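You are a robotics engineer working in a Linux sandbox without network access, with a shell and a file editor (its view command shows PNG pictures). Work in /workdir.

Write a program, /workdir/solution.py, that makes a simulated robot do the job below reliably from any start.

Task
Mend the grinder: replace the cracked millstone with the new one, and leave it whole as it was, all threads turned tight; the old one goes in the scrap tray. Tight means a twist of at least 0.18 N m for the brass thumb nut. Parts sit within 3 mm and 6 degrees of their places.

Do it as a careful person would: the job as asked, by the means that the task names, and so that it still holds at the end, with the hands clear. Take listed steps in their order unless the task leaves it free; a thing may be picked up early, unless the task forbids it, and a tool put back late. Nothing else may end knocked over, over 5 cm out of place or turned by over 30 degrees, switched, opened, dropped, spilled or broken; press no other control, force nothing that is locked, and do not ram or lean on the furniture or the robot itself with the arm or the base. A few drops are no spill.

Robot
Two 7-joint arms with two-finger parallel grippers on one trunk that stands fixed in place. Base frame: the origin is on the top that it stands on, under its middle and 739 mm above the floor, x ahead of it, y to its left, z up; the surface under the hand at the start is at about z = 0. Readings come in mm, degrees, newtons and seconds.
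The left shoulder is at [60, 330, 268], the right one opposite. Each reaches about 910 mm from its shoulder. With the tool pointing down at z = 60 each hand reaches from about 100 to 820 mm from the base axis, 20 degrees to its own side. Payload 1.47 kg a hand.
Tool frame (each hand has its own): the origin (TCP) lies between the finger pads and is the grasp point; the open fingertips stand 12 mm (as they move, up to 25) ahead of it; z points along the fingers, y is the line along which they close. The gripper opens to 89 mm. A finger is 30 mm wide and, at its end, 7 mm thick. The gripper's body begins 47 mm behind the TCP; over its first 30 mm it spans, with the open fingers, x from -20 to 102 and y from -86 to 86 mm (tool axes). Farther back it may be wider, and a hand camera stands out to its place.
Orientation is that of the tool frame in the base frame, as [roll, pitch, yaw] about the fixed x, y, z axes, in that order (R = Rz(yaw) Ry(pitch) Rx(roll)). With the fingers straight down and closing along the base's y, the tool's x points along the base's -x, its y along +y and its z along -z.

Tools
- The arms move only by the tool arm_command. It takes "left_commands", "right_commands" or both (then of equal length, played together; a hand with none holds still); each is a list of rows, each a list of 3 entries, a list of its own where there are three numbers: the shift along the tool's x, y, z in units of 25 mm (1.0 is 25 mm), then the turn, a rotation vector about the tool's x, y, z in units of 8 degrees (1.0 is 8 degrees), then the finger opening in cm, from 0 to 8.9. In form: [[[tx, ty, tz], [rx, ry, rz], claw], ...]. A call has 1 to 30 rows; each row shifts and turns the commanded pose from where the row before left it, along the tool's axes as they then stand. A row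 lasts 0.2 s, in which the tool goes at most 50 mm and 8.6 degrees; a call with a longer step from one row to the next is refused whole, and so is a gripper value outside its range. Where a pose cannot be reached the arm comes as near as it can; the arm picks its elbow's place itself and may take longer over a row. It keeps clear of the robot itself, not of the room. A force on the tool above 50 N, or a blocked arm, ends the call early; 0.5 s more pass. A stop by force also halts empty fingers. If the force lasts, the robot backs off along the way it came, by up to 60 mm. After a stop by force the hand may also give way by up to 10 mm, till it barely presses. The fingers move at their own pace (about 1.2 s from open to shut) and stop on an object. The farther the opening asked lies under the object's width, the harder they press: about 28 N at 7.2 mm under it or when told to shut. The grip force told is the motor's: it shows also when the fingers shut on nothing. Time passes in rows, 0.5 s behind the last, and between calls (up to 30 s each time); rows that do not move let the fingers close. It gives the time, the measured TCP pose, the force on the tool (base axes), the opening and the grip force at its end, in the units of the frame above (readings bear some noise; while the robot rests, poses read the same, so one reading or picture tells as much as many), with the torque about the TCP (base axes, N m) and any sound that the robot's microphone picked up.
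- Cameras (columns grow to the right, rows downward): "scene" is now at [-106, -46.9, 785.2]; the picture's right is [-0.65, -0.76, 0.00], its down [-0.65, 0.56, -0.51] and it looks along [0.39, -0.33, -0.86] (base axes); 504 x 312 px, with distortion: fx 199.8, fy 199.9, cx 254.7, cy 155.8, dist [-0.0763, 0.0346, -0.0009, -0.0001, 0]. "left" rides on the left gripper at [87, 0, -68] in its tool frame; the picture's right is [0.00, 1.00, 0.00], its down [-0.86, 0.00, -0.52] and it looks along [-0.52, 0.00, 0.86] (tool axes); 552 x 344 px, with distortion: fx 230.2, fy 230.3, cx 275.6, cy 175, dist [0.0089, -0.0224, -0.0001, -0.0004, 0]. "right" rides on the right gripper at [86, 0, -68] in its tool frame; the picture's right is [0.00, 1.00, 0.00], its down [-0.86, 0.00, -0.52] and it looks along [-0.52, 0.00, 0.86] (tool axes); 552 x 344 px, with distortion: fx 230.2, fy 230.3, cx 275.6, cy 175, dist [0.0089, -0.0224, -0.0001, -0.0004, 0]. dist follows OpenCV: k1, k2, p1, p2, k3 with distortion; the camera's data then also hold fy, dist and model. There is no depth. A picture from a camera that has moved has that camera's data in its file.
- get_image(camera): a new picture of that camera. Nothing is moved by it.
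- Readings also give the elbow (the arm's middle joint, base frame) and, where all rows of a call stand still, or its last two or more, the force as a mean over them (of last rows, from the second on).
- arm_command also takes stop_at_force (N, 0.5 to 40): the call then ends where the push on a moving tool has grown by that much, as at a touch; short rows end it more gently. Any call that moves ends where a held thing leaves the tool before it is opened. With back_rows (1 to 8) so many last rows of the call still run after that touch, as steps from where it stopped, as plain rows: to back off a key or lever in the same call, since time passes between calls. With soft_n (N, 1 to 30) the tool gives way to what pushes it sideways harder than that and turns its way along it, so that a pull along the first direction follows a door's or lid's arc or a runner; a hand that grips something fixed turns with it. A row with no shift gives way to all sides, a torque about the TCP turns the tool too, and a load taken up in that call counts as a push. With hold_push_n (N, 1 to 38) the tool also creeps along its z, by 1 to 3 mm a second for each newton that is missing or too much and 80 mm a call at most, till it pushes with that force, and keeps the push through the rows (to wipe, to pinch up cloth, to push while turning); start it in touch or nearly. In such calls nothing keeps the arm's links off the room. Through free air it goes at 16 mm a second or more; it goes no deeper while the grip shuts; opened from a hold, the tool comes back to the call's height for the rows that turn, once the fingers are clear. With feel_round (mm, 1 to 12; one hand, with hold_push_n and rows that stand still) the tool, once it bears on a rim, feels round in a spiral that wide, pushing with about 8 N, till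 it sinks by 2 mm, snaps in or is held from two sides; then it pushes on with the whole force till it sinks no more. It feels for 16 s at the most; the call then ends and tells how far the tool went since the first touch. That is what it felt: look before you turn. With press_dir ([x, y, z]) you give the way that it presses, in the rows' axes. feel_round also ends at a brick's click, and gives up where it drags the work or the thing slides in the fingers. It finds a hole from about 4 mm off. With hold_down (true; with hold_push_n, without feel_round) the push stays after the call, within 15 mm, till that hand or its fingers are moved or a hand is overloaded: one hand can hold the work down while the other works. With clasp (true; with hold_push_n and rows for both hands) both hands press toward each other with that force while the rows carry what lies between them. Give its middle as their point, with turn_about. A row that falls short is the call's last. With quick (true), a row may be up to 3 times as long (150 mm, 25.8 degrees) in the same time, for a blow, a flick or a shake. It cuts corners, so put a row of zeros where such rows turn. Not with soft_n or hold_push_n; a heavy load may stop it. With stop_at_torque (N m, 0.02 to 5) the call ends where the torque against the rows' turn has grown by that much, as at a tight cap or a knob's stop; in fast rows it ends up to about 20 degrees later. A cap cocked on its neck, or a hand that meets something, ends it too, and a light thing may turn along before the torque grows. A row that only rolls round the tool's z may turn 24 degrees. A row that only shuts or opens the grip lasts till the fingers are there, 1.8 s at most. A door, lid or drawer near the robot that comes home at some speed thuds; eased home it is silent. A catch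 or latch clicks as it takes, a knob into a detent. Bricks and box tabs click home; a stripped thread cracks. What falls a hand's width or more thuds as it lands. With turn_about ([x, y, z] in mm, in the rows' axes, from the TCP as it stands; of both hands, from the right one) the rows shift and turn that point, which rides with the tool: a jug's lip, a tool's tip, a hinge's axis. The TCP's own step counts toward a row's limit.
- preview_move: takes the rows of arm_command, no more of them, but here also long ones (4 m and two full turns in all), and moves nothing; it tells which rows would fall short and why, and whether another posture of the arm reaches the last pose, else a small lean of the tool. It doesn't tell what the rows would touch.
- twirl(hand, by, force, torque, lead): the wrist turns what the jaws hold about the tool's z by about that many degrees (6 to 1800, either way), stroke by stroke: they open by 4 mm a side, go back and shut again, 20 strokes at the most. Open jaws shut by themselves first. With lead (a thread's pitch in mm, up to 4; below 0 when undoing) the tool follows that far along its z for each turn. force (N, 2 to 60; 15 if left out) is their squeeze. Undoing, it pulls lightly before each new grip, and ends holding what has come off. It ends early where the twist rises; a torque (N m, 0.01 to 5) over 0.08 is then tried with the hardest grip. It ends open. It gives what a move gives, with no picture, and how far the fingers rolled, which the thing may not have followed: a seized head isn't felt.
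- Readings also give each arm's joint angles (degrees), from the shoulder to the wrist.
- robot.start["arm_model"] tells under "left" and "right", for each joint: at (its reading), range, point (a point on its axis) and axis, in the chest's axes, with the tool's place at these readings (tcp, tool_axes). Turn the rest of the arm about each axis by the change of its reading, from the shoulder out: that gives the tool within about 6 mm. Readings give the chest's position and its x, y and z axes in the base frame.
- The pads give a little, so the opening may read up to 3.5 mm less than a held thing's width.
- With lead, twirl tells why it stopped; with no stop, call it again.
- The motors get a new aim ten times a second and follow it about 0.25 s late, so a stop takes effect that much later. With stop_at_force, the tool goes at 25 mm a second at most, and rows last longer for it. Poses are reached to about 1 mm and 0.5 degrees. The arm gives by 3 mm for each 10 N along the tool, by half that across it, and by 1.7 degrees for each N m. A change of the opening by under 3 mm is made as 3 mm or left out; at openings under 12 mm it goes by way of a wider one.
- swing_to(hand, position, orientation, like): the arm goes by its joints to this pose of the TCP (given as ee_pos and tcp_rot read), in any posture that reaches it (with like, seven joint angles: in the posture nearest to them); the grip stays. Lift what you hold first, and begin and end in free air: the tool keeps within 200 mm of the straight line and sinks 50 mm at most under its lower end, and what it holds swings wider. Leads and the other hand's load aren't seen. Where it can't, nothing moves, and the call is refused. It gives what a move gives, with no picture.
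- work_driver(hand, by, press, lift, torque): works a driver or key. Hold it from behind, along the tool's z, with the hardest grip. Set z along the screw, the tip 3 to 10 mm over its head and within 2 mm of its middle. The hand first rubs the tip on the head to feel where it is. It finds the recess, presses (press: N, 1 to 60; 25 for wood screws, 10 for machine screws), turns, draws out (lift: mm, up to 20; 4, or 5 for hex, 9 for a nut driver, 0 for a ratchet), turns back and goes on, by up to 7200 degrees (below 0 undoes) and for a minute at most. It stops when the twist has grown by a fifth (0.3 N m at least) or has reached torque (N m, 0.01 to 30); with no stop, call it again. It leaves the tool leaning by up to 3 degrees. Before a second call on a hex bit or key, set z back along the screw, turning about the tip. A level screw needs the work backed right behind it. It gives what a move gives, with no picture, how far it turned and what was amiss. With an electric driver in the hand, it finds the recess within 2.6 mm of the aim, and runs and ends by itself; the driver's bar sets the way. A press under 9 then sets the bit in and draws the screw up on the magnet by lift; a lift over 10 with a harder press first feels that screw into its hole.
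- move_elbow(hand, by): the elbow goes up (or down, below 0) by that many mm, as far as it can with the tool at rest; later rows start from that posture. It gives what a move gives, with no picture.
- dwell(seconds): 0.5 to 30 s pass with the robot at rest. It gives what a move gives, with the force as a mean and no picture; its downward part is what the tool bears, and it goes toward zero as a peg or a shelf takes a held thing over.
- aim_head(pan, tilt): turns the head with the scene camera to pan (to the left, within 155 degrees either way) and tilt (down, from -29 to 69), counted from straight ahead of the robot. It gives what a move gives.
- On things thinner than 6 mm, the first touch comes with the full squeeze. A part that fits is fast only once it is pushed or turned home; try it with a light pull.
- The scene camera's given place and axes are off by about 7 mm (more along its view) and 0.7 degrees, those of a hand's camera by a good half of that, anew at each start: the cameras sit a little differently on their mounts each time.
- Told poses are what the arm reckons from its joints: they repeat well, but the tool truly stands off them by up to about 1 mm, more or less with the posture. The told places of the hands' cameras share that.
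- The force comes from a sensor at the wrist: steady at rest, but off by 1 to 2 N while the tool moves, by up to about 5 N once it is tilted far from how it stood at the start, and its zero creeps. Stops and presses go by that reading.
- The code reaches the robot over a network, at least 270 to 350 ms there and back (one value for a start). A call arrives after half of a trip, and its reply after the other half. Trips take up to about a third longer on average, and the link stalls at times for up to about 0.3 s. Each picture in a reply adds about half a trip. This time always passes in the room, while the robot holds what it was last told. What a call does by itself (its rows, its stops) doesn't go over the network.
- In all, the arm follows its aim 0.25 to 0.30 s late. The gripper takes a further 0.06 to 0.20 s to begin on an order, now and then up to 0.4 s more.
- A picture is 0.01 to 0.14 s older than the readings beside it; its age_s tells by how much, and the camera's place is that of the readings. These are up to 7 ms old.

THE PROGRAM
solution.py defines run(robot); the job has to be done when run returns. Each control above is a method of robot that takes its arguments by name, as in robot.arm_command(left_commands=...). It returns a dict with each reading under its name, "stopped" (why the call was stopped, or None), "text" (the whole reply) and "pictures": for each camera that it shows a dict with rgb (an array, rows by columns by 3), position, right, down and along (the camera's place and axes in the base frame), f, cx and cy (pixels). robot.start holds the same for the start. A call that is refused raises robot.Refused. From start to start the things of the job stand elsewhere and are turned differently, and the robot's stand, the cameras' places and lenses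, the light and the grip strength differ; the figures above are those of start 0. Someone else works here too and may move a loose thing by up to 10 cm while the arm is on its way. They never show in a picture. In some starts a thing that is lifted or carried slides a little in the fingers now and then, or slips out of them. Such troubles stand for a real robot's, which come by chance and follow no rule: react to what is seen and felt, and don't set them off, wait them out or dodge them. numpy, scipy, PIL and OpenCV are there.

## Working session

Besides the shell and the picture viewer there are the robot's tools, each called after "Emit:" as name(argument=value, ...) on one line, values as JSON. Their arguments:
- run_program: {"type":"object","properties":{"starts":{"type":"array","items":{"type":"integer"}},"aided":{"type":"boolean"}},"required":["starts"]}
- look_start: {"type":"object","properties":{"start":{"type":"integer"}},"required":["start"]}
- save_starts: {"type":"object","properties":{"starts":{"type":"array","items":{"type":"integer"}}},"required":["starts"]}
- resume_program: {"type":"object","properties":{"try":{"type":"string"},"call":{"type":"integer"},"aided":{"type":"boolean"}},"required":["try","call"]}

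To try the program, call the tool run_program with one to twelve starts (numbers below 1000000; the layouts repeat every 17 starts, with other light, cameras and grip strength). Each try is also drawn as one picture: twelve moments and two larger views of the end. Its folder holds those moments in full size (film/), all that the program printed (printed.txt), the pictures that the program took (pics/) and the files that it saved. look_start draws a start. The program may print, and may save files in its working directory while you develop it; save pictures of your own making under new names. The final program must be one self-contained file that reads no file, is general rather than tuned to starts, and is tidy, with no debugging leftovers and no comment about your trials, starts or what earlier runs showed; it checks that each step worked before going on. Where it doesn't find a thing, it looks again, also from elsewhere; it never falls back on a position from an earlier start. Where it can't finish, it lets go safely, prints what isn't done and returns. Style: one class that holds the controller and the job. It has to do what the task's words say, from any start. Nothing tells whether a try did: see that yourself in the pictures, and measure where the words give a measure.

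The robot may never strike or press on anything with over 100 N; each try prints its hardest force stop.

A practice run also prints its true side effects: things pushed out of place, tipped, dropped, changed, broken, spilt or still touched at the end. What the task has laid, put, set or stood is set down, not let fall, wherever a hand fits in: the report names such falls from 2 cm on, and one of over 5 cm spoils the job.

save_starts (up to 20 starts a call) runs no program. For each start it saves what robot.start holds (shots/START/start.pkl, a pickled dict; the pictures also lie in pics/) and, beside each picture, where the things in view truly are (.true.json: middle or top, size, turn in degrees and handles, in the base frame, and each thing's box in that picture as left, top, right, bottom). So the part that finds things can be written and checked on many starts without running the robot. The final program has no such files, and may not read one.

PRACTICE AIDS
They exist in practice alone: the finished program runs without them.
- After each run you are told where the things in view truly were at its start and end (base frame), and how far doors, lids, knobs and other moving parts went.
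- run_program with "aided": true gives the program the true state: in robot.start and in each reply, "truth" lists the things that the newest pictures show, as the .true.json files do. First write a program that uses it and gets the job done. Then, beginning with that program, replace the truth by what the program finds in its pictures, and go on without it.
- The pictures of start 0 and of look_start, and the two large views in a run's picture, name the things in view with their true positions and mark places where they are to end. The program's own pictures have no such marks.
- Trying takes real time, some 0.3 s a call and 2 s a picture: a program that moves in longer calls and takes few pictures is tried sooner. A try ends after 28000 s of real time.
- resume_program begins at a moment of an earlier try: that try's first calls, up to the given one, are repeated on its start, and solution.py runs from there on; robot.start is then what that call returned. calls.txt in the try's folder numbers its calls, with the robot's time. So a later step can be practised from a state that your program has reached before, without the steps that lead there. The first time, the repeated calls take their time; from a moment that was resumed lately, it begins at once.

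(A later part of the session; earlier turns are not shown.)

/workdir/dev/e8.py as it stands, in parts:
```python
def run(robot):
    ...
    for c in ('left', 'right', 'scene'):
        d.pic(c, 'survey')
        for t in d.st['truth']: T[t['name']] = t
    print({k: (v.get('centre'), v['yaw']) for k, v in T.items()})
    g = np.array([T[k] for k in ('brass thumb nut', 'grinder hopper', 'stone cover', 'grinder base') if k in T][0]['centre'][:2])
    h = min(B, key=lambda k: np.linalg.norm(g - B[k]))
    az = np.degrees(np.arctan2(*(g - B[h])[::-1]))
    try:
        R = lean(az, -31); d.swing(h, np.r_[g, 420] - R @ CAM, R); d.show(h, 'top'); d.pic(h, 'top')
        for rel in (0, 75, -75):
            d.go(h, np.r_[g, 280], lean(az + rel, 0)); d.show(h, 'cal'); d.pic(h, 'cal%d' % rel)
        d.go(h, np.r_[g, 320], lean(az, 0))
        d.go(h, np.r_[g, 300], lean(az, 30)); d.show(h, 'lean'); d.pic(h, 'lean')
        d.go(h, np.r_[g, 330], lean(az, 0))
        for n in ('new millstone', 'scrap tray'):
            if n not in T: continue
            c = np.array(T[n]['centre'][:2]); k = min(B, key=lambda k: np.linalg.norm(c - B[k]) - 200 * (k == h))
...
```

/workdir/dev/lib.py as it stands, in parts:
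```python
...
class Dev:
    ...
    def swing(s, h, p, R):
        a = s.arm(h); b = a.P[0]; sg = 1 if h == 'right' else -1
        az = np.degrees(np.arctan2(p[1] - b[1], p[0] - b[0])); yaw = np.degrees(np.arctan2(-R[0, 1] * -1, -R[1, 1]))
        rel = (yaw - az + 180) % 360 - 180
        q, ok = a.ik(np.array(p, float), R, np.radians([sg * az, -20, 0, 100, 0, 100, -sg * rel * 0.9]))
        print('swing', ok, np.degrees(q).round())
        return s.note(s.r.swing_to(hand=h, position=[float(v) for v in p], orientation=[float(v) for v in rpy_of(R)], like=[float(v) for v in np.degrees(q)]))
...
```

Emit:
run_program(starts=[0,1,2,3,4,5,6,7,8], aided=true)

```text
start 0: the program ran to its end; ended at 34 s after 19 calls; force stops 0; side effects: none; picture: runs/013_start0/film.png
truly, at the start (base frame, mm): new millstone middle [309.0, -299.0, 9.0], turned 163.0 degrees; grey runner stone middle [202.0, -194.0, 112.0], turned -45.0 degrees; stone cover middle [202.0, -194.0, 116.0], turned -45.0 degrees; grinder hopper middle [202.0, -194.0, 163.0], turned -45.0 degrees; grinder crank middle [228.0, -221.0, 219.0], turned -45.0 degrees; brass thumb nut middle [202.0, -194.0, 219.0], turned -45.0 degrees; scrap top [393.0, -468.0, 4.0], turned 135.0 degrees
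truly, at the end (base frame, mm): new millstone middle [309.0, -299.0, 9.0], turned 163.0 degrees; stone cover middle [202.0, -194.0, 116.0], turned -45.0 degrees; grinder hopper middle [202.0, -194.0, 163.0], turned -45.0 degrees; grinder crank middle [228.0, -221.0, 219.0], turned -45.0 degrees; brass thumb nut middle [202.0, -194.0, 219.0], turned -45.0 degrees; scrap top [393.0, -468.0, 4.0], turned 135.0 degrees; grinder base middle [202.0, -194.0, 109.0], turned -45.0 degrees; scrap tray middle [393.0, -468.0, 11.0], turned 135.0 degrees; grinder leaflet middle [614.0, -279.0, 133.0], turned -48.0 degrees
survey t 4.2 [232.5, 97.0, 599.7] [179.8, -31.1, -53.3] F [0.4, -0.1, 0.0] T [-0.05, 0.06, -0.03] op 88.7 0.0 q [23.4, -42.3, 9.6, 98.0, 17.4, 93.9, -15.3] stop 
survey t 9.0 [297.0, -496.9, 599.4] [179.9, -30.9, -34.9] F [-0.2, -0.5, -2.4] T [-0.02, -0.18, 0.05] op 88.7 0.1 q [-16.2, -41.3, -6.3, 98.3, -10.8, 92.3, 9.4] stop 
{'new millstone': ([309.0, -299.0, 9.0], 163.0), 'stone cover': ([202.0, -194.0, 116.0], -45.0), 'grinder hopper': ([202.0, -194.0, 163.0], -45.0), 'grinder crank': ([228.0, -221.0, 219.0], -45.0), 'brass thumb nut': ([202.0, -194.0, 219.0], -45.0), 'scrap': (None, 135.0)}
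swing True [  44. -103.    0.  164.    0.   88.   -0.]
top t 13.1 [172.9, -221.2, 316.5] [-180.0, -31.3, 43.9] F [-1.0, 1.0, 0.8] T [-0.21, -0.1, -0.12] op 88.7 0.0 q [42.6, -103.1, 0.2, 163.8, 0.9, 88.0, -1.1] stop 
cal t 15.4 [202.4, -194.0, 280.0] [-179.9, 0.4, 43.4] F [-0.3, -0.2, -0.2] T [0.04, -0.05, 0.0] op 88.7 0.0 q [41.9, -58.6, 1.0, 151.2, 1.0, 87.8, -1.0] stop 
cal t 18.9 [202.2, -194.3, 280.4] [-179.9, -0.1, 119.1] F [-0.3, -0.1, -0.2] T [0.02, -0.05, 0.0] op 88.7 0.0 q [66.3, -61.3, -13.7, 151.0, -11.8, 89.7, -59.4] stop 
cal t 24.1 [202.0, -194.2, 279.9] [179.9, -0.3, -31.3] F [0.2, 0.1, -0.2] T [-0.01, 0.03, 0.0] op 88.7 0.1 q [17.3, -62.3, 15.9, 151.0, 13.7, 90.3, 56.3] stop 
lean t 29.4 [201.9, -193.9, 299.4] [179.7, 30.5, 43.5] F [0.9, -1.0, -1.1] T [0.12, 0.17, -0.11] op 88.7 0.0 q [42.1, -28.7, 1.5, 131.4, 0.3, 107.8, -0.4] stop 
swing True [  7. -78.   0. 153.  -0.  85.   0.]
new millstone t 33.5 [250.7, -306.9, 336.3] [-179.8, -20.0, 7.2] F [-0.5, 0.1, -0.6] T [-0.01, -0.1, -0.01] op 88.7 0.0 q [7.0, -77.9, -0.2, 153.3, 0.0, 84.6, -0.3] stop

start 1: the program ran to its end; ended at 34 s after 19 calls; force stops 0; side effects: none; picture: runs/013_start1/film.png
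truly, at the start (base frame, mm): new millstone middle [279.0, -9.0, 9.0], turned -13.0 degrees; grey runner stone middle [205.0, 120.0, 112.0], turned -90.0 degrees; stone cover middle [205.0, 120.0, 116.0], turned -90.0 degrees; grinder hopper middle [205.0, 120.0, 163.0], turned -90.0 degrees; grinder crank middle [205.0, 82.0, 219.0], turned -90.0 degrees; brass thumb nut middle [205.0, 120.0, 219.0], turned -90.0 degrees; scrap top [186.0, -175.0, 4.0], turned -106.0 degrees; grinder leaflet middle [545.0, -140.0, 133.0], turned -102.0 degrees; grinder base middle [205.0, 120.0, 109.0], turned -90.0 degrees; scrap tray middle [186.0, -175.0, 11.0], turned -106.0 degrees
truly, at the end (base frame, mm): new millstone middle [279.0, -9.0, 9.0], turned -13.0 degrees; stone cover middle [205.0, 120.0, 116.0], turned -90.0 degrees; grinder hopper middle [205.0, 120.0, 163.0], turned -90.0 degrees; grinder crank middle [205.0, 82.0, 219.0], turned -90.0 degrees; brass thumb nut middle [205.0, 120.0, 219.0], turned -90.0 degrees; scrap top [186.0, -175.0, 4.0], turned -106.0 degrees; grinder base middle [205.0, 120.0, 109.0], turned -90.0 degrees; scrap tray middle [186.0, -175.0, 11.0], turned -106.0 degrees; grinder leaflet middle [545.0, -140.0, 133.0], turned -102.0 degrees
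survey t 4.7 [321.6, 205.4, 599.7] [-179.9, -31.0, -25.7] F [0.3, 0.0, -0.3] T [-0.02, 0.02, -0.01] op 88.9 0.1 q [11.7, -41.1, 4.6, 98.5, 7.9, 91.7, -7.2] stop 
survey t 9.4 [292.5, -157.6, 599.9] [179.9, -31.0, 36.4] F [0.6, 0.4, -1.0] T [0.0, 0.0, -0.02] op 88.9 0.0 q [13.1, -41.7, 7.7, 98.2, 13.4, 92.8, -11.9] stop 
{'new millstone': ([279.0, -9.0, 9.0], -13.0), 'stone cover': ([205.0, 120.0, 116.0], -90.0), 'grinder hopper': ([205.0, 120.0, 163.0], -90.0), 'grinder crank': ([205.0, 82.0, 219.0], -90.0), 'brass thumb nut': ([205.0, 120.0, 219.0], -90.0), 'scrap': (None, -106.0)}
swing True [ 55. -88.   0. 164.   0.  73.  -0.]
top t 13.4 [182.1, 152.6, 316.8] [-179.8, -31.1, -55.5] F [0.1, 0.0, -0.1] T [0.01, 0.01, 0.01] op 88.9 0.1 q [54.1, -87.9, 0.7, 164.0, 1.1, 72.8, -1.1] stop 
cal t 15.7 [205.0, 119.9, 279.2] [-180.0, 0.3, -55.3] F [0.3, -0.3, 0.0] T [0.04, 0.04, 0.01] op 88.9 0.1 q [53.2, -45.1, 1.6, 145.5, 1.1, 79.9, -1.2] stop 
cal t 19.2 [205.3, 119.8, 281.1] [179.8, 0.0, 19.6] F [0.0, -0.3, 0.1] T [0.04, 0.0, 0.0] op 88.9 0.1 q [32.5, -47.7, 16.1, 145.1, 12.1, 81.5, 61.3] stop 
cal t 24.5 [205.1, 120.2, 278.9] [179.8, -0.3, -130.4] F [0.0, -0.3, -0.1] T [0.05, 0.0, 0.0] op 88.9 0.1 q [74.7, -47.0, -14.0, 145.5, -10.0, 80.8, -63.7] stop 
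lean t 29.6 [205.0, 119.9, 300.5] [-179.7, 29.9, -55.4] F [0.1, -0.4, -0.1] T [0.05, 0.02, -0.02] op 88.9 0.0 q [52.6, -17.6, 2.6, 122.1, 0.2, 105.4, -0.6] stop 
swing True [ 57. -43.   0. 142.   0.  61.  -0.]
new millstone t 33.5 [247.1, 40.5, 336.0] [-179.9, -19.8, -57.3] F [-0.2, -0.1, 0.1] T [0.01, -0.03, 0.02] op 88.9 0.1 q [55.4, -42.9, 1.3, 141.7, 1.2, 61.3, -1.3] stop

start 2: the program ran to its end; ended at 34 s after 19 calls; force stops 0; side effects: none; picture: runs/013_start2/film.png
truly, at the start (base frame, mm): new millstone middle [276.0, -345.0, 9.0], turned -131.0 degrees; stone cover middle [166.0, -159.0, 116.0], turned -45.0 degrees; grinder hopper middle [166.0, -159.0, 163.0], turned -45.0 degrees; grinder crank middle [193.0, -186.0, 219.0], turned -45.0 degrees; brass thumb nut middle [166.0, -159.0, 219.0], turned -45.0 degrees; scrap top [357.0, -482.0, 4.0], turned -43.0 degrees; scrap tray middle [357.0, -482.0, 11.0], turned -43.0 degrees; grinder leaflet middle [591.0, -289.0, 133.0], turned -41.0 degrees
truly, at the end (base frame, mm): new millstone middle [276.0, -345.0, 9.0], turned -131.0 degrees; stone cover middle [166.0, -159.0, 116.0], turned -45.0 degrees; grinder hopper middle [166.0, -159.0, 163.0], turned -45.0 degrees; grinder crank middle [193.0, -186.0, 219.0], turned -45.0 degrees; brass thumb nut middle [166.0, -159.0, 219.0], turned -45.0 degrees; scrap top [357.0, -482.0, 4.0], turned -43.0 degrees; grinder base middle [166.0, -159.0, 109.0], turned -45.0 degrees; scrap tray middle [357.0, -482.0, 11.0], turned -43.0 degrees; grinder leaflet middle [591.0, -289.0, 133.0], turned -41.0 degrees
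survey t 4.4 [264.3, 124.9, 600.7] [180.0, -31.1, -45.1] F [0.6, 1.3, 0.8] T [-0.11, 0.13, -0.12] op 88.8 0.1 q [8.0, -43.1, 11.5, 97.4, 21.4, 95.6, -19.0] stop 
survey t 9.6 [335.0, -423.4, 600.2] [-179.8, -30.9, -19.0] F [0.6, 0.0, 0.0] T [0.0, 0.04, -0.04] op 88.8 0.1 q [-1.4, -41.0, -5.9, 98.2, -9.8, 92.1, 9.0] stop 
{'new millstone': ([276.0, -345.0, 9.0], -131.0), 'stone cover': ([166.0, -159.0, 116.0], -45.0), 'grinder hopper': ([166.0, -159.0, 163.0], -45.0), 'grinder crank': ([193.0, -186.0, 219.0], -45.0), 'brass thumb nut': ([166.0, -159.0, 219.0], -45.0), 'scrap': (None, -43.0)}
swing True [  58. -101.    0.  164.    0.   87.   -0.]
top t 13.4 [144.9, -192.3, 316.9] [-179.9, -31.2, 58.3] F [-0.3, 0.4, 1.1] T [-0.14, 0.0, -0.06] op 88.8 0.1 q [56.3, -101.7, 0.1, 163.8, 1.3, 86.7, -1.7] stop 
cal t 15.5 [166.5, -158.8, 278.9] [-180.0, 0.3, 58.0] F [-0.1, 0.1, 0.2] T [-0.02, -0.02, 0.0] op 88.8 0.1 q [55.4, -57.8, 1.7, 151.1, 1.4, 86.9, -1.7] stop 
cal t 19.0 [165.7, -159.8, 281.2] [180.0, -0.2, 133.3] F [0.1, 0.1, 0.3] T [-0.02, 0.02, 0.0] op 88.8 0.1 q [80.1, -60.4, -13.5, 150.6, -11.5, 89.1, -59.7] stop 
cal t 24.1 [166.1, -159.3, 279.0] [-180.0, -0.4, -17.1] F [-0.1, 0.0, 0.6] T [0.0, -0.01, 0.0] op 88.8 0.0 q [31.6, -61.5, 16.3, 150.8, 13.9, 89.6, 56.6] stop 
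lean t 29.1 [166.2, -159.6, 299.7] [-179.7, 30.0, 58.2] F [0.3, -0.1, 0.1] T [0.01, 0.03, 0.02] op 88.8 0.0 q [55.3, -28.3, 2.0, 131.0, 0.7, 107.4, -1.2] stop 
swing True [ -4. -78.  -0. 153.  -0.  85.   0.]
new millstone t 33.5 [251.0, -343.6, 336.5] [-179.9, -20.2, -4.2] F [0.1, 0.2, 0.1] T [-0.03, 0.0, -0.03] op 88.8 0.0 q [-3.9, -78.2, -0.1, 153.4, -0.1, 84.7, 0.1] stop

start 3: the program ran to its end; ended at 33 s after 19 calls; force stops 0; side effects: none; picture: runs/013_start3/film.png
truly, at the start (base frame, mm): new millstone middle [375.0, -282.0, 9.0], turned -149.0 degrees; grey runner stone middle [201.0, -194.0, 112.0], turned -45.0 degrees; stone cover middle [201.0, -194.0, 116.0], turned -45.0 degrees; grinder hopper middle [201.0, -194.0, 163.0], turned -45.0 degrees; grinder crank middle [228.0, -221.0, 219.0], turned -45.0 degrees; brass thumb nut middle [201.0, -194.0, 219.0], turned -45.0 degrees; scrap top [254.0, -442.0, 4.0], turned 174.0 degrees; scrap tray middle [254.0, -442.0, 11.0], turned 174.0 degrees; grinder leaflet middle [525.0, -161.0, 133.0], turned -44.0 degrees
truly, at the end (base frame, mm): new millstone middle [375.0, -282.0, 9.0], turned -149.0 degrees; stone cover middle [201.0, -194.0, 116.0], turned -45.0 degrees; grinder hopper middle [201.0, -194.0, 163.0], turned -45.0 degrees; grinder crank middle [228.0, -221.0, 219.0], turned -45.0 degrees; brass thumb nut middle [201.0, -194.0, 219.0], turned -45.0 degrees; scrap top [254.0, -442.0, 4.0], turned 174.0 degrees; grinder base middle [201.0, -194.0, 109.0], turned -45.0 degrees; grinder leaflet middle [525.0, -161.0, 133.0], turned -44.0 degrees; scrap tray middle [254.0, -442.0, 11.0], turned 174.0 degrees
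survey t 4.1 [228.3, 94.3, 599.7] [179.9, -31.2, -54.2] F [0.0, 0.1, 0.0] T [0.0, -0.01, -0.01] op 88.8 0.2 q [26.3, -42.2, 9.0, 98.2, 16.2, 93.5, -14.3] stop 
survey t 9.0 [320.9, -457.8, 600.3] [179.8, -31.0, -25.7] F [-0.4, -0.4, -0.2] T [0.02, -0.11, 0.02] op 88.8 0.1 q [-18.3, -40.7, -2.7, 98.4, -4.4, 91.3, 3.6] stop 
{'new millstone': ([375.0, -282.0, 9.0], -149.0), 'stone cover': ([201.0, -194.0, 116.0], -45.0), 'grinder hopper': ([201.0, -194.0, 163.0], -45.0), 'grinder crank': ([228.0, -221.0, 219.0], -45.0), 'brass thumb nut': ([201.0, -194.0, 219.0], -45.0), 'scrap': (None, 174.0)}
swing True [  44. -103.   -0.  164.    0.   88.   -0.]
top t 12.9 [172.4, -221.2, 316.7] [179.7, -31.1, 44.1] F [-0.3, 0.3, -0.1] T [-0.02, -0.08, -0.01] op 88.8 0.0 q [42.8, -102.9, 0.5, 163.7, 0.8, 88.1, -1.0] stop 
cal t 15.1 [201.0, -193.7, 279.8] [-179.9, 0.1, 43.8] F [-0.2, 0.0, 0.2] T [-0.01, -0.03, 0.0] op 88.8 0.0 q [42.2, -59.2, 1.0, 151.5, 1.0, 87.8, -1.1] stop 
cal t 18.5 [200.9, -194.3, 279.7] [-179.9, -0.3, 119.1] F [-0.2, 0.0, -0.1] T [0.0, -0.02, 0.0] op 88.8 0.1 q [66.7, -61.8, -13.9, 151.2, -11.9, 89.8, -59.0] stop 
cal t 23.7 [200.7, -194.2, 279.7] [180.0, -0.1, -31.2] F [0.1, 0.0, 0.1] T [0.0, 0.01, 0.0] op 88.8 0.1 q [17.6, -62.5, 15.7, 151.1, 13.8, 90.5, 56.4] stop 
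lean t 28.8 [201.4, -194.4, 299.6] [-180.0, 30.2, 43.8] F [0.1, 0.4, 0.4] T [-0.05, 0.04, 0.0] op 88.8 0.0 q [41.2, -29.2, 2.1, 131.6, 0.5, 107.7, -1.1] stop 
swing True [  9. -62.  -0. 150.   0.  72.  -0.]
new millstone t 32.8 [316.8, -290.7, 336.5] [-179.7, -19.8, 8.6] F [-0.2, -0.1, -0.1] T [0.01, -0.06, 0.0] op 88.8 0.1 q [8.4, -62.2, 0.0, 149.8, 0.4, 72.5, -0.4] stop

start 4: the program ran to its end; ended at 33 s after 19 calls; force stops 0; side effects: none; picture: runs/013_start4/film.png
truly, at the start (base frame, mm): new millstone middle [424.0, -214.0, 9.0], turned 140.0 degrees; grey runner stone middle [201.0, -124.0, 112.0], turned -45.0 degrees; stone cover middle [201.0, -124.0, 116.0], turned -45.0 degrees; grinder hopper middle [201.0, -124.0, 163.0], turned -45.0 degrees; grinder crank middle [228.0, -150.0, 219.0], turned -45.0 degrees; brass thumb nut middle [201.0, -124.0, 219.0], turned -45.0 degrees; scrap top [302.0, -368.0, 4.0], turned -38.0 degrees; grinder leaflet middle [623.0, -106.0, 133.0], turned -51.0 degrees; scrap tray middle [302.0, -368.0, 11.0], turned -38.0 degrees; grinder base middle [201.0, -124.0, 109.0], turned -45.0 degrees
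truly, at the end (base frame, mm): new millstone middle [424.0, -214.0, 9.0], turned 140.0 degrees; stone cover middle [201.0, -124.0, 116.0], turned -45.0 degrees; grinder hopper middle [201.0, -124.0, 163.0], turned -45.0 degrees; grinder crank middle [228.0, -150.0, 219.0], turned -45.0 degrees; brass thumb nut middle [201.0, -124.0, 219.0], turned -45.0 degrees; scrap top [302.0, -368.0, 4.0], turned -38.0 degrees; scrap tray middle [302.0, -368.0, 11.0], turned -38.0 degrees; grinder base middle [201.0, -124.0, 109.0], turned -45.0 degrees; grinder leaflet middle [623.0, -106.0, 133.0], turned -51.0 degrees
survey t 4.3 [264.6, 124.7, 598.9] [-179.8, -31.2, -45.2] F [0.2, -0.2, 0.3] T [0.05, 0.04, 0.02] op 88.8 0.2 q [12.9, -42.9, 10.2, 98.3, 18.5, 94.0, -16.6] stop 
survey t 9.4 [335.9, -420.4, 600.2] [-179.9, -31.3, -17.9] F [0.0, -0.3, -0.2] T [0.02, -0.03, 0.02] op 88.8 0.1 q [-6.2, -41.1, -4.1, 98.7, -6.7, 91.2, 5.9] stop 
{'new millstone': ([424.0, -214.0, 9.0], 140.0), 'stone cover': ([201.0, -124.0, 116.0], -45.0), 'grinder hopper': ([201.0, -124.0, 163.0], -45.0), 'grinder crank': ([228.0, -150.0, 219.0], -45.0), 'brass thumb nut': ([201.0, -124.0, 219.0], -45.0), 'scrap': (None, -38.0)}
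swing True [ 55. -89.   0. 164.   0.  74.  -0.]
top t 13.1 [178.1, -156.4, 316.6] [179.9, -30.9, 55.4] F [-0.1, 0.1, 0.0] T [0.0, -0.02, 0.0] op 88.8 0.1 q [54.2, -89.2, 0.8, 164.0, 1.3, 74.3, -1.0] stop 
cal t 15.3 [202.0, -123.7, 280.4] [-179.9, 0.0, 55.9] F [0.5, -0.4, -0.1] T [0.05, 0.07, 0.01] op 88.8 0.0 q [53.5, -46.5, 1.4, 146.1, 1.1, 80.4, -1.6] stop 
cal t 18.6 [200.3, -124.2, 279.9] [-180.0, -0.1, 130.9] F [0.2, 0.0, 0.2] T [0.0, 0.03, 0.0] op 88.8 0.1 q [74.5, -48.4, -13.3, 146.1, -9.9, 81.5, -63.9] stop 
cal t 23.7 [200.2, -124.2, 280.7] [-179.9, -0.3, -20.0] F [0.3, -0.1, 0.1] T [0.02, 0.02, 0.0] op 88.8 0.0 q [32.7, -49.3, 16.2, 145.9, 12.1, 82.2, 61.8] stop 
lean t 28.7 [201.5, -123.7, 300.8] [-179.8, 30.3, 55.8] F [0.4, 0.2, 0.0] T [-0.03, 0.05, 0.0] op 88.8 0.0 q [53.5, -18.3, 1.7, 122.7, 0.4, 105.8, -0.8] stop 
swing True [ 18. -48.   0. 144.   0.  64.   0.]
new millstone t 32.6 [368.5, -232.3, 336.3] [179.8, -19.8, 17.7] F [0.1, 0.3, -0.2] T [-0.05, 0.0, -0.01] op 88.8 0.2 q [17.3, -47.5, 0.2, 144.0, 0.1, 63.7, -0.2] stop

start 5: the program ran to its end; ended at 33 s after 19 calls; force stops 0; side effects: none; picture: runs/013_start5/film.png
truly, at the start (base frame, mm): new millstone middle [128.0, -238.0, 9.0], turned -30.0 degrees; grey runner stone middle [201.0, -124.0, 112.0], turned -45.0 degrees; stone cover middle [201.0, -124.0, 116.0], turned -45.0 degrees; grinder hopper middle [201.0, -124.0, 163.0], turned -45.0 degrees; grinder crank middle [228.0, -150.0, 219.0], turned -45.0 degrees; brass thumb nut middle [201.0, -124.0, 219.0], turned -45.0 degrees; scrap top [407.0, -432.0, 4.0], turned -53.0 degrees; scrap tray middle [407.0, -432.0, 11.0], turned -53.0 degrees; grinder base middle [201.0, -124.0, 109.0], turned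 -45.0 degrees
truly, at the end (base frame, mm): new millstone middle [128.0, -238.0, 9.0], turned -30.0 degrees; stone cover middle [201.0, -124.0, 116.0], turned -45.0 degrees; grinder hopper middle [201.0, -124.0, 163.0], turned -45.0 degrees; grinder crank middle [228.0, -150.0, 219.0], turned -45.0 degrees; brass thumb nut middle [201.0, -124.0, 219.0], turned -45.0 degrees; scrap top [407.0, -432.0, 4.0], turned -53.0 degrees; grinder base middle [201.0, -124.0, 109.0], turned -45.0 degrees
survey t 4.1 [231.3, 95.6, 599.7] [180.0, -30.9, -53.8] F [0.1, -1.3, 0.2] T [0.2, 0.04, 0.07] op 88.8 0.1 q [21.8, -42.3, 10.3, 97.7, 18.3, 94.5, -16.3] stop 
survey t 9.2 [333.3, -427.9, 600.6] [-179.9, -31.4, -19.3] F [-0.1, 0.3, 0.3] T [-0.03, 0.03, -0.02] op 88.8 0.1 q [-10.1, -41.1, -3.4, 98.7, -5.2, 91.0, 4.4] stop 
{'new millstone': ([128.0, -238.0, 9.0], -30.0), 'stone cover': ([201.0, -124.0, 116.0], -45.0), 'grinder hopper': ([201.0, -124.0, 163.0], -45.0), 'grinder crank': ([228.0, -150.0, 219.0], -45.0), 'brass thumb nut': ([201.0, -124.0, 219.0], -45.0), 'scrap': (None, -53.0)}
swing True [ 55. -89.   0. 164.   0.  74.  -0.]
top t 12.8 [178.6, -156.2, 316.8] [-179.9, -30.9, 55.5] F [0.2, 0.2, 0.1] T [-0.04, 0.03, 0.01] op 88.8 0.0 q [54.2, -89.0, 0.6, 163.9, 1.3, 74.2, -1.2] stop 
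cal t 15.0 [201.4, -123.5, 279.6] [179.9, 0.1, 55.6] F [0.0, 0.1, 0.0] T [-0.03, -0.01, 0.01] op 88.8 0.0 q [53.3, -46.4, 1.7, 146.1, 1.1, 80.4, -1.3] stop 
cal t 18.3 [200.6, -125.4, 279.7] [180.0, -0.2, 130.8] F [0.3, 0.4, -0.1] T [-0.07, 0.05, 0.02] op 88.8 0.1 q [74.1, -48.6, -13.1, 146.2, -9.8, 81.6, -64.1] stop 
cal t 23.4 [201.2, -123.1, 280.1] [-180.0, -0.4, -19.6] F [0.3, 0.0, -0.2] T [-0.02, 0.04, 0.0] op 88.8 0.1 q [32.3, -49.0, 16.6, 145.8, 12.2, 82.0, 61.3] stop 
lean t 28.4 [201.4, -124.8, 299.8] [-179.9, 30.1, 55.7] F [-0.1, 0.2, 0.0] T [-0.02, -0.01, 0.02] op 88.8 0.0 q [52.9, -18.6, 2.2, 123.1, 0.4, 105.6, -0.9] stop 
swing True [ 53. -78.   0. 153.   0.  85.  -0.]
new millstone t 32.1 [173.8, -176.2, 335.6] [180.0, -20.3, 53.5] F [0.4, 0.4, 0.0] T [-0.06, 0.07, 0.02] op 88.8 0.0 q [51.9, -78.4, 0.5, 153.6, 1.0, 84.6, -1.4] stop

start 6: the program ran to its end; ended at 34 s after 19 calls; force stops 0; side effects: none; picture: runs/013_start6/film.png
truly, at the start (base frame, mm): new millstone middle [275.0, -281.0, 9.0], turned -27.0 degrees; grey runner stone middle [255.0, -130.0, 112.0], turned -90.0 degrees; stone cover middle [255.0, -130.0, 116.0], turned -90.0 degrees; grinder hopper middle [255.0, -130.0, 163.0], turned -90.0 degrees; grinder crank middle [255.0, -168.0, 219.0], turned -90.0 degrees; brass thumb nut middle [255.0, -130.0, 219.0], turned -90.0 degrees; scrap top [257.0, -450.0, 4.0], turned -89.0 degrees; grinder leaflet middle [525.0, -423.0, 133.0], turned -87.0 degrees; scrap tray middle [257.0, -450.0, 11.0], turned -89.0 degrees; grinder base middle [255.0, -130.0, 109.0], turned -90.0 degrees
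truly, at the end (base frame, mm): new millstone middle [275.0, -281.0, 9.0], turned -27.0 degrees; stone cover middle [255.0, -130.0, 116.0], turned -90.0 degrees; grinder hopper middle [255.0, -130.0, 163.0], turned -90.0 degrees; grinder crank middle [255.0, -168.0, 219.0], turned -90.0 degrees; brass thumb nut middle [255.0, -130.0, 219.0], turned -90.0 degrees; scrap top [257.0, -450.0, 4.0], turned -89.0 degrees; grinder base middle [255.0, -130.0, 109.0], turned -90.0 degrees; scrap tray middle [257.0, -450.0, 11.0], turned -89.0 degrees; grinder leaflet middle [525.0, -423.0, 133.0], turned -87.0 degrees
survey t 4.1 [235.2, 98.1, 599.8] [179.7, -30.9, -52.5] F [0.2, 0.0, -0.5] T [-0.02, 0.03, -0.03] op 88.8 0.1 q [17.5, -42.7, 11.2, 97.5, 20.3, 95.2, -17.7] stop 
survey t 9.0 [328.1, -439.5, 599.7] [-180.0, -31.1, -21.9] F [1.1, 0.2, -1.8] T [-0.07, 0.03, -0.05] op 88.8 0.0 q [-22.3, -40.8, 0.0, 98.7, 0.1, 91.0, -0.4] stop 
{'new millstone': ([275.0, -281.0, 9.0], -27.0), 'stone cover': ([255.0, -130.0, 116.0], -90.0), 'grinder hopper': ([255.0, -130.0, 163.0], -90.0), 'grinder crank': ([255.0, -168.0, 219.0], -90.0), 'brass thumb nut': ([255.0, -130.0, 219.0], -90.0), 'scrap': (None, -89.0)}
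swing True [ 46. -81.   0. 163.   0.  67.  -0.]
top t 13.1 [226.8, -158.2, 316.3] [179.7, -31.0, 45.9] F [-1.0, 0.0, -0.1] T [0.02, -0.12, -0.05] op 88.8 0.0 q [46.1, -81.1, 0.1, 163.2, -0.4, 66.9, 0.4] stop 
cal t 15.2 [255.5, -129.3, 280.2] [-179.9, 0.1, 45.7] F [0.5, 0.2, -0.2] T [-0.02, 0.06, 0.0] op 88.8 0.1 q [45.8, -39.6, -0.2, 142.4, 0.0, 77.3, 0.0] stop 
cal t 18.6 [255.3, -130.4, 280.8] [-179.8, -0.2, 120.9] F [0.1, 0.2, -0.4] T [-0.03, 0.0, 0.0] op 88.8 0.0 q [64.8, -41.4, -14.5, 142.2, -9.5, 78.5, -65.1] stop 
cal t 23.7 [254.6, -130.7, 281.0] [-179.8, -0.1, -29.4] F [-0.2, 0.0, -0.1] T [0.01, -0.03, 0.0] op 88.8 0.0 q [26.4, -41.9, 14.4, 142.5, 9.7, 78.4, 64.7] stop 
lean t 28.7 [254.9, -130.1, 300.4] [-179.8, 29.9, 45.9] F [2.0, 0.2, -0.3] T [-0.03, 0.27, -0.1] op 88.8 0.0 q [45.5, -12.9, 0.2, 117.8, 0.1, 105.0, -0.2] stop 
swing True [ 13. -78.   0. 153.  -0.  85.   0.]
new millstone t 32.9 [246.6, -287.2, 336.2] [180.0, -20.1, 13.0] F [0.0, 0.1, -1.2] T [0.01, -0.05, -0.02] op 88.8 0.0 q [12.5, -78.2, 0.1, 153.4, 0.3, 84.7, -0.4] stop

start 7: the program ran to its end; ended at 34 s after 19 calls; force stops 0; side effects: none; picture: runs/013_start7/film.png
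truly, at the start (base frame, mm): new millstone middle [195.0, -338.0, 9.0], turned -61.0 degrees; grey runner stone middle [166.0, -159.0, 112.0], turned -45.0 degrees; stone cover middle [166.0, -159.0, 116.0], turned -45.0 degrees; grinder hopper middle [166.0, -159.0, 163.0], turned -45.0 degrees; grinder crank middle [193.0, -186.0, 219.0], turned -45.0 degrees; brass thumb nut middle [166.0, -159.0, 219.0], turned -45.0 degrees; scrap top [326.0, -490.0, 4.0], turned -29.0 degrees; grinder leaflet middle [507.0, -252.0, 133.0], turned -40.0 degrees; scrap tray middle [326.0, -490.0, 11.0], turned -29.0 degrees
truly, at the end (base frame, mm): new millstone middle [195.0, -338.0, 9.0], turned -61.0 degrees; stone cover middle [166.0, -159.0, 116.0], turned -45.0 degrees; grinder hopper middle [166.0, -159.0, 163.0], turned -45.0 degrees; grinder crank middle [193.0, -186.0, 219.0], turned -45.0 degrees; brass thumb nut middle [166.0, -159.0, 219.0], turned -45.0 degrees; scrap top [326.0, -490.0, 4.0], turned -29.0 degrees; grinder base middle [166.0, -159.0, 109.0], turned -45.0 degrees; grinder leaflet middle [507.0, -252.0, 133.0], turned -40.0 degrees; scrap tray middle [326.0, -490.0, 11.0], turned -29.0 degrees
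survey t 4.1 [231.3, 96.4, 599.8] [179.8, -30.9, -53.5] F [0.4, 0.3, 1.0] T [0.04, 0.11, -0.04] op 88.7 0.1 q [20.7, -42.6, 10.5, 97.7, 19.0, 94.7, -16.7] stop 
survey t 9.2 [332.6, -428.8, 599.8] [179.6, -31.2, -19.2] F [-0.2, -1.7, 0.5] T [0.27, 0.05, 0.12] op 88.7 0.0 q [-26.3, -40.9, 2.2, 98.7, 3.6, 91.0, -3.8] stop 
{'new millstone': ([195.0, -338.0, 9.0], -61.0), 'stone cover': ([166.0, -159.0, 116.0], -45.0), 'grinder hopper': ([166.0, -159.0, 163.0], -45.0), 'grinder crank': ([193.0, -186.0, 219.0], -45.0), 'brass thumb nut': ([166.0, -159.0, 219.0], -45.0), 'scrap': (None, -29.0)}
swing True [  58. -101.    0.  164.    0.   87.   -0.]
top t 13.3 [145.3, -192.4, 316.6] [179.9, -31.2, 58.4] F [0.5, -1.3, -1.3] T [0.27, 0.05, 0.07] op 88.7 0.1 q [56.4, -101.8, 0.3, 163.9, 1.2, 86.7, -1.6] stop 
cal t 15.4 [165.8, -159.2, 279.9] [180.0, 0.4, 58.3] F [-0.3, 0.0, 0.0] T [0.0, -0.05, 0.0] op 88.7 0.0 q [55.7, -57.7, 1.6, 150.9, 1.3, 87.2, -1.9] stop 
cal t 18.7 [165.7, -159.3, 280.3] [180.0, -0.1, 133.0] F [0.0, 0.1, 0.1] T [-0.01, 0.0, -0.01] op 88.7 0.0 q [80.2, -60.4, -13.5, 150.8, -11.6, 88.9, -59.3] stop 
cal t 23.9 [166.0, -159.1, 280.1] [180.0, -0.1, -16.8] F [0.0, 0.0, 0.1] T [0.0, 0.01, 0.0] op 88.7 0.0 q [31.5, -61.3, 16.2, 150.6, 14.1, 89.8, 56.1] stop 
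lean t 28.8 [166.6, -159.2, 300.4] [180.0, 29.8, 58.0] F [-0.4, 0.5, 1.7] T [0.04, -0.15, 0.06] op 88.7 0.1 q [54.8, -28.4, 2.5, 130.9, 0.6, 107.3, -1.3] stop 
swing True [ -3. -78.   0. 153.  -0.  85.   0.]
new millstone t 33.2 [250.9, -341.8, 336.1] [179.8, -20.0, -3.5] F [-0.2, -1.2, 0.0] T [0.19, 0.01, 0.05] op 88.7 0.1 q [-3.3, -78.1, 0.0, 153.3, -0.2, 84.7, 0.2] stop

start 8: the program ran to its end; ended at 34 s after 19 calls; force stops 0; side effects: none; picture: runs/013_start8/film.png
truly, at the start (base frame, mm): new millstone middle [424.0, 77.0, 9.0], turned 84.0 degrees; grey runner stone middle [265.0, 131.0, 112.0], turned 45.0 degrees; stone cover middle [265.0, 131.0, 116.0], turned 45.0 degrees; grinder hopper middle [265.0, 131.0, 163.0], turned 45.0 degrees; grinder crank middle [292.0, 157.0, 219.0], turned 45.0 degrees; brass thumb nut middle [265.0, 131.0, 219.0], turned 45.0 degrees; scrap top [528.0, 283.0, 4.0], turned 66.0 degrees; grinder leaflet middle [350.0, 543.0, 133.0], turned 60.0 degrees; grinder base middle [265.0, 131.0, 109.0], turned 45.0 degrees
truly, at the end (base frame, mm): new millstone middle [424.0, 77.0, 9.0], turned 84.0 degrees; stone cover middle [265.0, 131.0, 116.0], turned 45.0 degrees; grinder hopper middle [265.0, 131.0, 163.0], turned 45.0 degrees; grinder crank middle [292.0, 157.0, 219.0], turned 45.0 degrees; brass thumb nut middle [265.0, 131.0, 219.0], turned 45.0 degrees; scrap top [528.0, 283.0, 4.0], turned 66.0 degrees; grinder base middle [265.0, 131.0, 109.0], turned 45.0 degrees; scrap tray middle [528.0, 283.0, 11.0], turned 66.0 degrees
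survey t 3.7 [171.9, 597.3, 599.5] [180.0, -31.1, 67.1] F [-0.4, 0.2, 0.8] T [-0.07, -0.03, -0.03] op 88.9 0.0 q [-78.8, -41.1, 3.8, 98.7, 6.7, 91.4, -6.2] stop 
survey t 8.0 [234.6, -98.2, 600.1] [179.8, -30.9, 52.8] F [0.5, -0.3, 0.4] T [0.07, 0.08, 0.11] op 88.9 0.1 q [21.3, -42.4, 10.3, 97.7, 18.0, 94.3, -15.9] stop 
{'new millstone': ([424.0, 77.0, 9.0], 84.0), 'grey runner stone': ([265.0, 131.0, 112.0], 45.0), 'stone cover': ([265.0, 131.0, 116.0], 45.0), 'grinder hopper': ([265.0, 131.0, 163.0], 45.0), 'grinder crank': ([292.0, 157.0, 219.0], 45.0), 'brass thumb nut': ([265.0, 131.0, 219.0], 45.0), 'scrap': (None, 66.0)}
swing True [ 44. -79.   0. 163.   0.  65.  -0.]
top t 13.2 [319.1, 330.0, 441.7] [-179.1, -30.6, 0.8] F [-0.7, 0.3, -0.3] T [-0.03, -0.1, -0.02] op 88.9 0.2 q [-9.6, -63.9, 4.2, 137.3, 6.1, 76.0, -5.5] stop stopped (left hand): the arm was blocked (forearm on something outside); the commanded pos
cal t 16.1 [265.1, 130.3, 279.2] [-179.9, 0.2, -44.4] F [-0.1, -0.4, 0.2] T [0.05, -0.02, 0.0] op 88.9 0.0 q [11.3, -42.9, 24.5, 141.1, 16.5, 79.7, -17.6] stop 
cal t 19.4 [265.2, 131.5, 281.0] [179.8, 0.0, 31.1] F [0.2, 0.0, 0.3] T [0.0, 0.03, 0.0] op 88.9 0.0 q [-8.3, -51.5, 36.2, 140.0, 27.7, 85.7, 45.1] stop 
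cal t 24.6 [265.3, 131.4, 279.2] [-180.0, -0.1, -119.1] F [-0.1, 0.0, 0.3] T [0.0, -0.01, 0.01] op 88.9 0.1 q [31.0, -39.3, 9.9, 142.0, 6.6, 77.0, -81.8] stop 
lean t 29.6 [264.8, 130.4, 300.9] [-179.9, 30.2, -44.1] F [0.7, -0.3, 0.6] T [0.01, 0.05, 0.01] op 88.9 0.1 q [6.7, -14.1, 33.5, 116.3, 4.4, 105.6, -6.7] stop 
swing True [ 35. -34.   0. 137.   0.  58.  -0.]
new millstone t 33.4 [376.0, 110.1, 335.6] [-179.8, -19.6, -34.8] F [-0.9, -0.2, -0.3] T [0.01, -0.12, 0.03] op 88.9 0.0 q [35.7, -34.1, -0.6, 136.4, -0.7, 58.1, 0.6] stop
```

```bash
cd /workdir; sed -i 's/d\.show([^)]*)/d.quiet()/g; s/^    print({k.*$//' dev/e8.py; cat >> dev/lib.py <<'E'
    def quiet(s):
        if s.st.get('stopped'): print('STOP', s.st['time_s'], s.st['stopped'][:120])
E
sed -i "s/        print('swing', ok, np.degrees(q).round())//" dev/lib.py
sed -i 's/np.r_\[g, 420\] - R @ CAM/np.r_[g + 40 * np.array([np.cos(np.radians(az)), np.sin(np.radians(az))]), 420] - R @ CAM/; s/R = lean(az, -31); d.swing/R = lean(az, -10); d.swing/' dev/e8.py
cat dev/kin.py dev/lib.py dev/e8.py > solution.py
python - <<'E'
import pickle,cv2,numpy as np
ims=[]
for s in (8,0,1,6):
    l=pickle.load(open(f'runs/013_start{s}/log.pkl','rb'))
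    ims.append([cv2.resize(r['pictures'][c]['rgb'][...,::-1],(552,344)) if c=='scene' else r['pictures'][c]['rgb'][::-1,::-1,::-1] for t,c,r in l if t=='survey'])
cv2.imwrite('view/b.png',np.vstack([np.hstack(r) for r in ims]))
E
```

```text
(no output)
```

View /workdir/view/b.png

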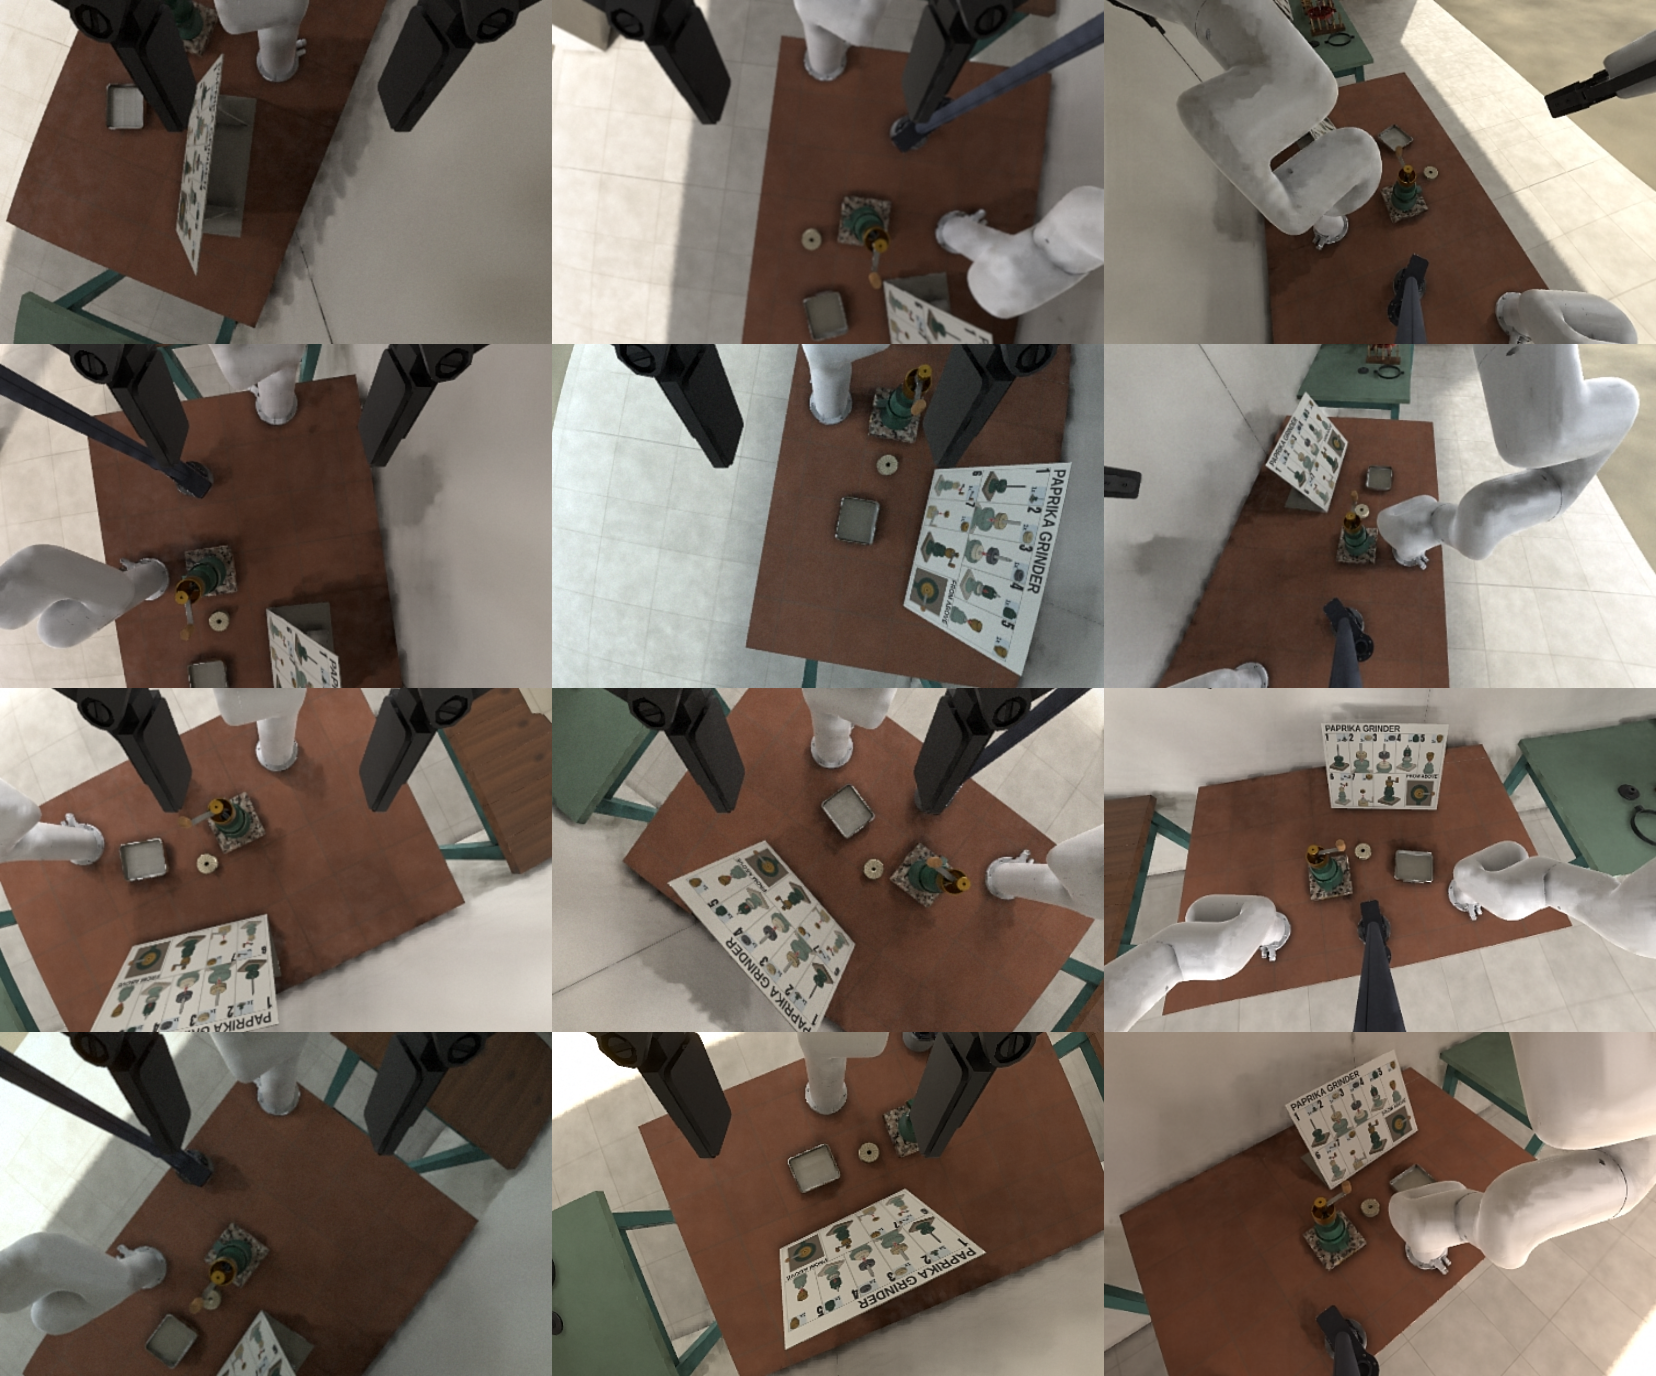

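```bash
cd /workdir
grep fine runs/012_start1/printed.txt | head -40; python -c "
import pickle;s=pickle.load(open('shots/1/start.pkl','rb'));print(s['arm_model']['left']);print(s.keys())"
```

```text
{'at': [60.18, -33.4, -22.08, 113.64, -11.98, 97.64, -140.05], 'range': [[-175.0, 175.0], [-116.0, 118.0], [-175.0, 175.0], [-3.0, 181.0], [-175.0, 175.0], [-95.0, 178.0], [-175.0, 175.0]], 'point': [[60.0, 330.0, 0.0], [60.0, 330.0, 0.0], [-20.2, 469.9, 244.6], [17.1, 444.5, 271.4], [280.4, 245.8, 391.9], [280.4, 245.8, 391.9], [338.6, 197.0, 294.9]], 'axis': [[0.0, 0.0, -1.0], [0.8676, 0.4972, 0.0], [0.2737, -0.4776, -0.8348], [0.648, 0.733, -0.2069], [-0.7609, 0.6352, -0.1325], [0.641, 0.7676, -0.0012], [0.001, 0.0006, 1.0]], 'slides': [False, False, False, False, False, False, False], 'tcp': [338.5, 196.9, 145.1], 'tool_axes': [[-1.0, -0.0014, 0.001], [-0.0014, 1.0, -0.0006], [-0.001, -0.0006, -1.0]]}
dict_keys(['stopped', 'text', 'time_s', 'left_ee_pos', 'left_tcp_rot', 'left_ft_force', 'left_ft_torque', 'left_opening', 'left_grasp_force', 'left_joint angles', 'left_elbow', 'right_ee_pos', 'right_tcp_rot', 'right_ft_force', 'right_ft_torque', 'right_opening', 'right_grasp_force', 'right_joint angles', 'right_elbow', 'chest position', 'chest axes', 'head pan, tilt', 'pictures', 'arm_model'])
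```

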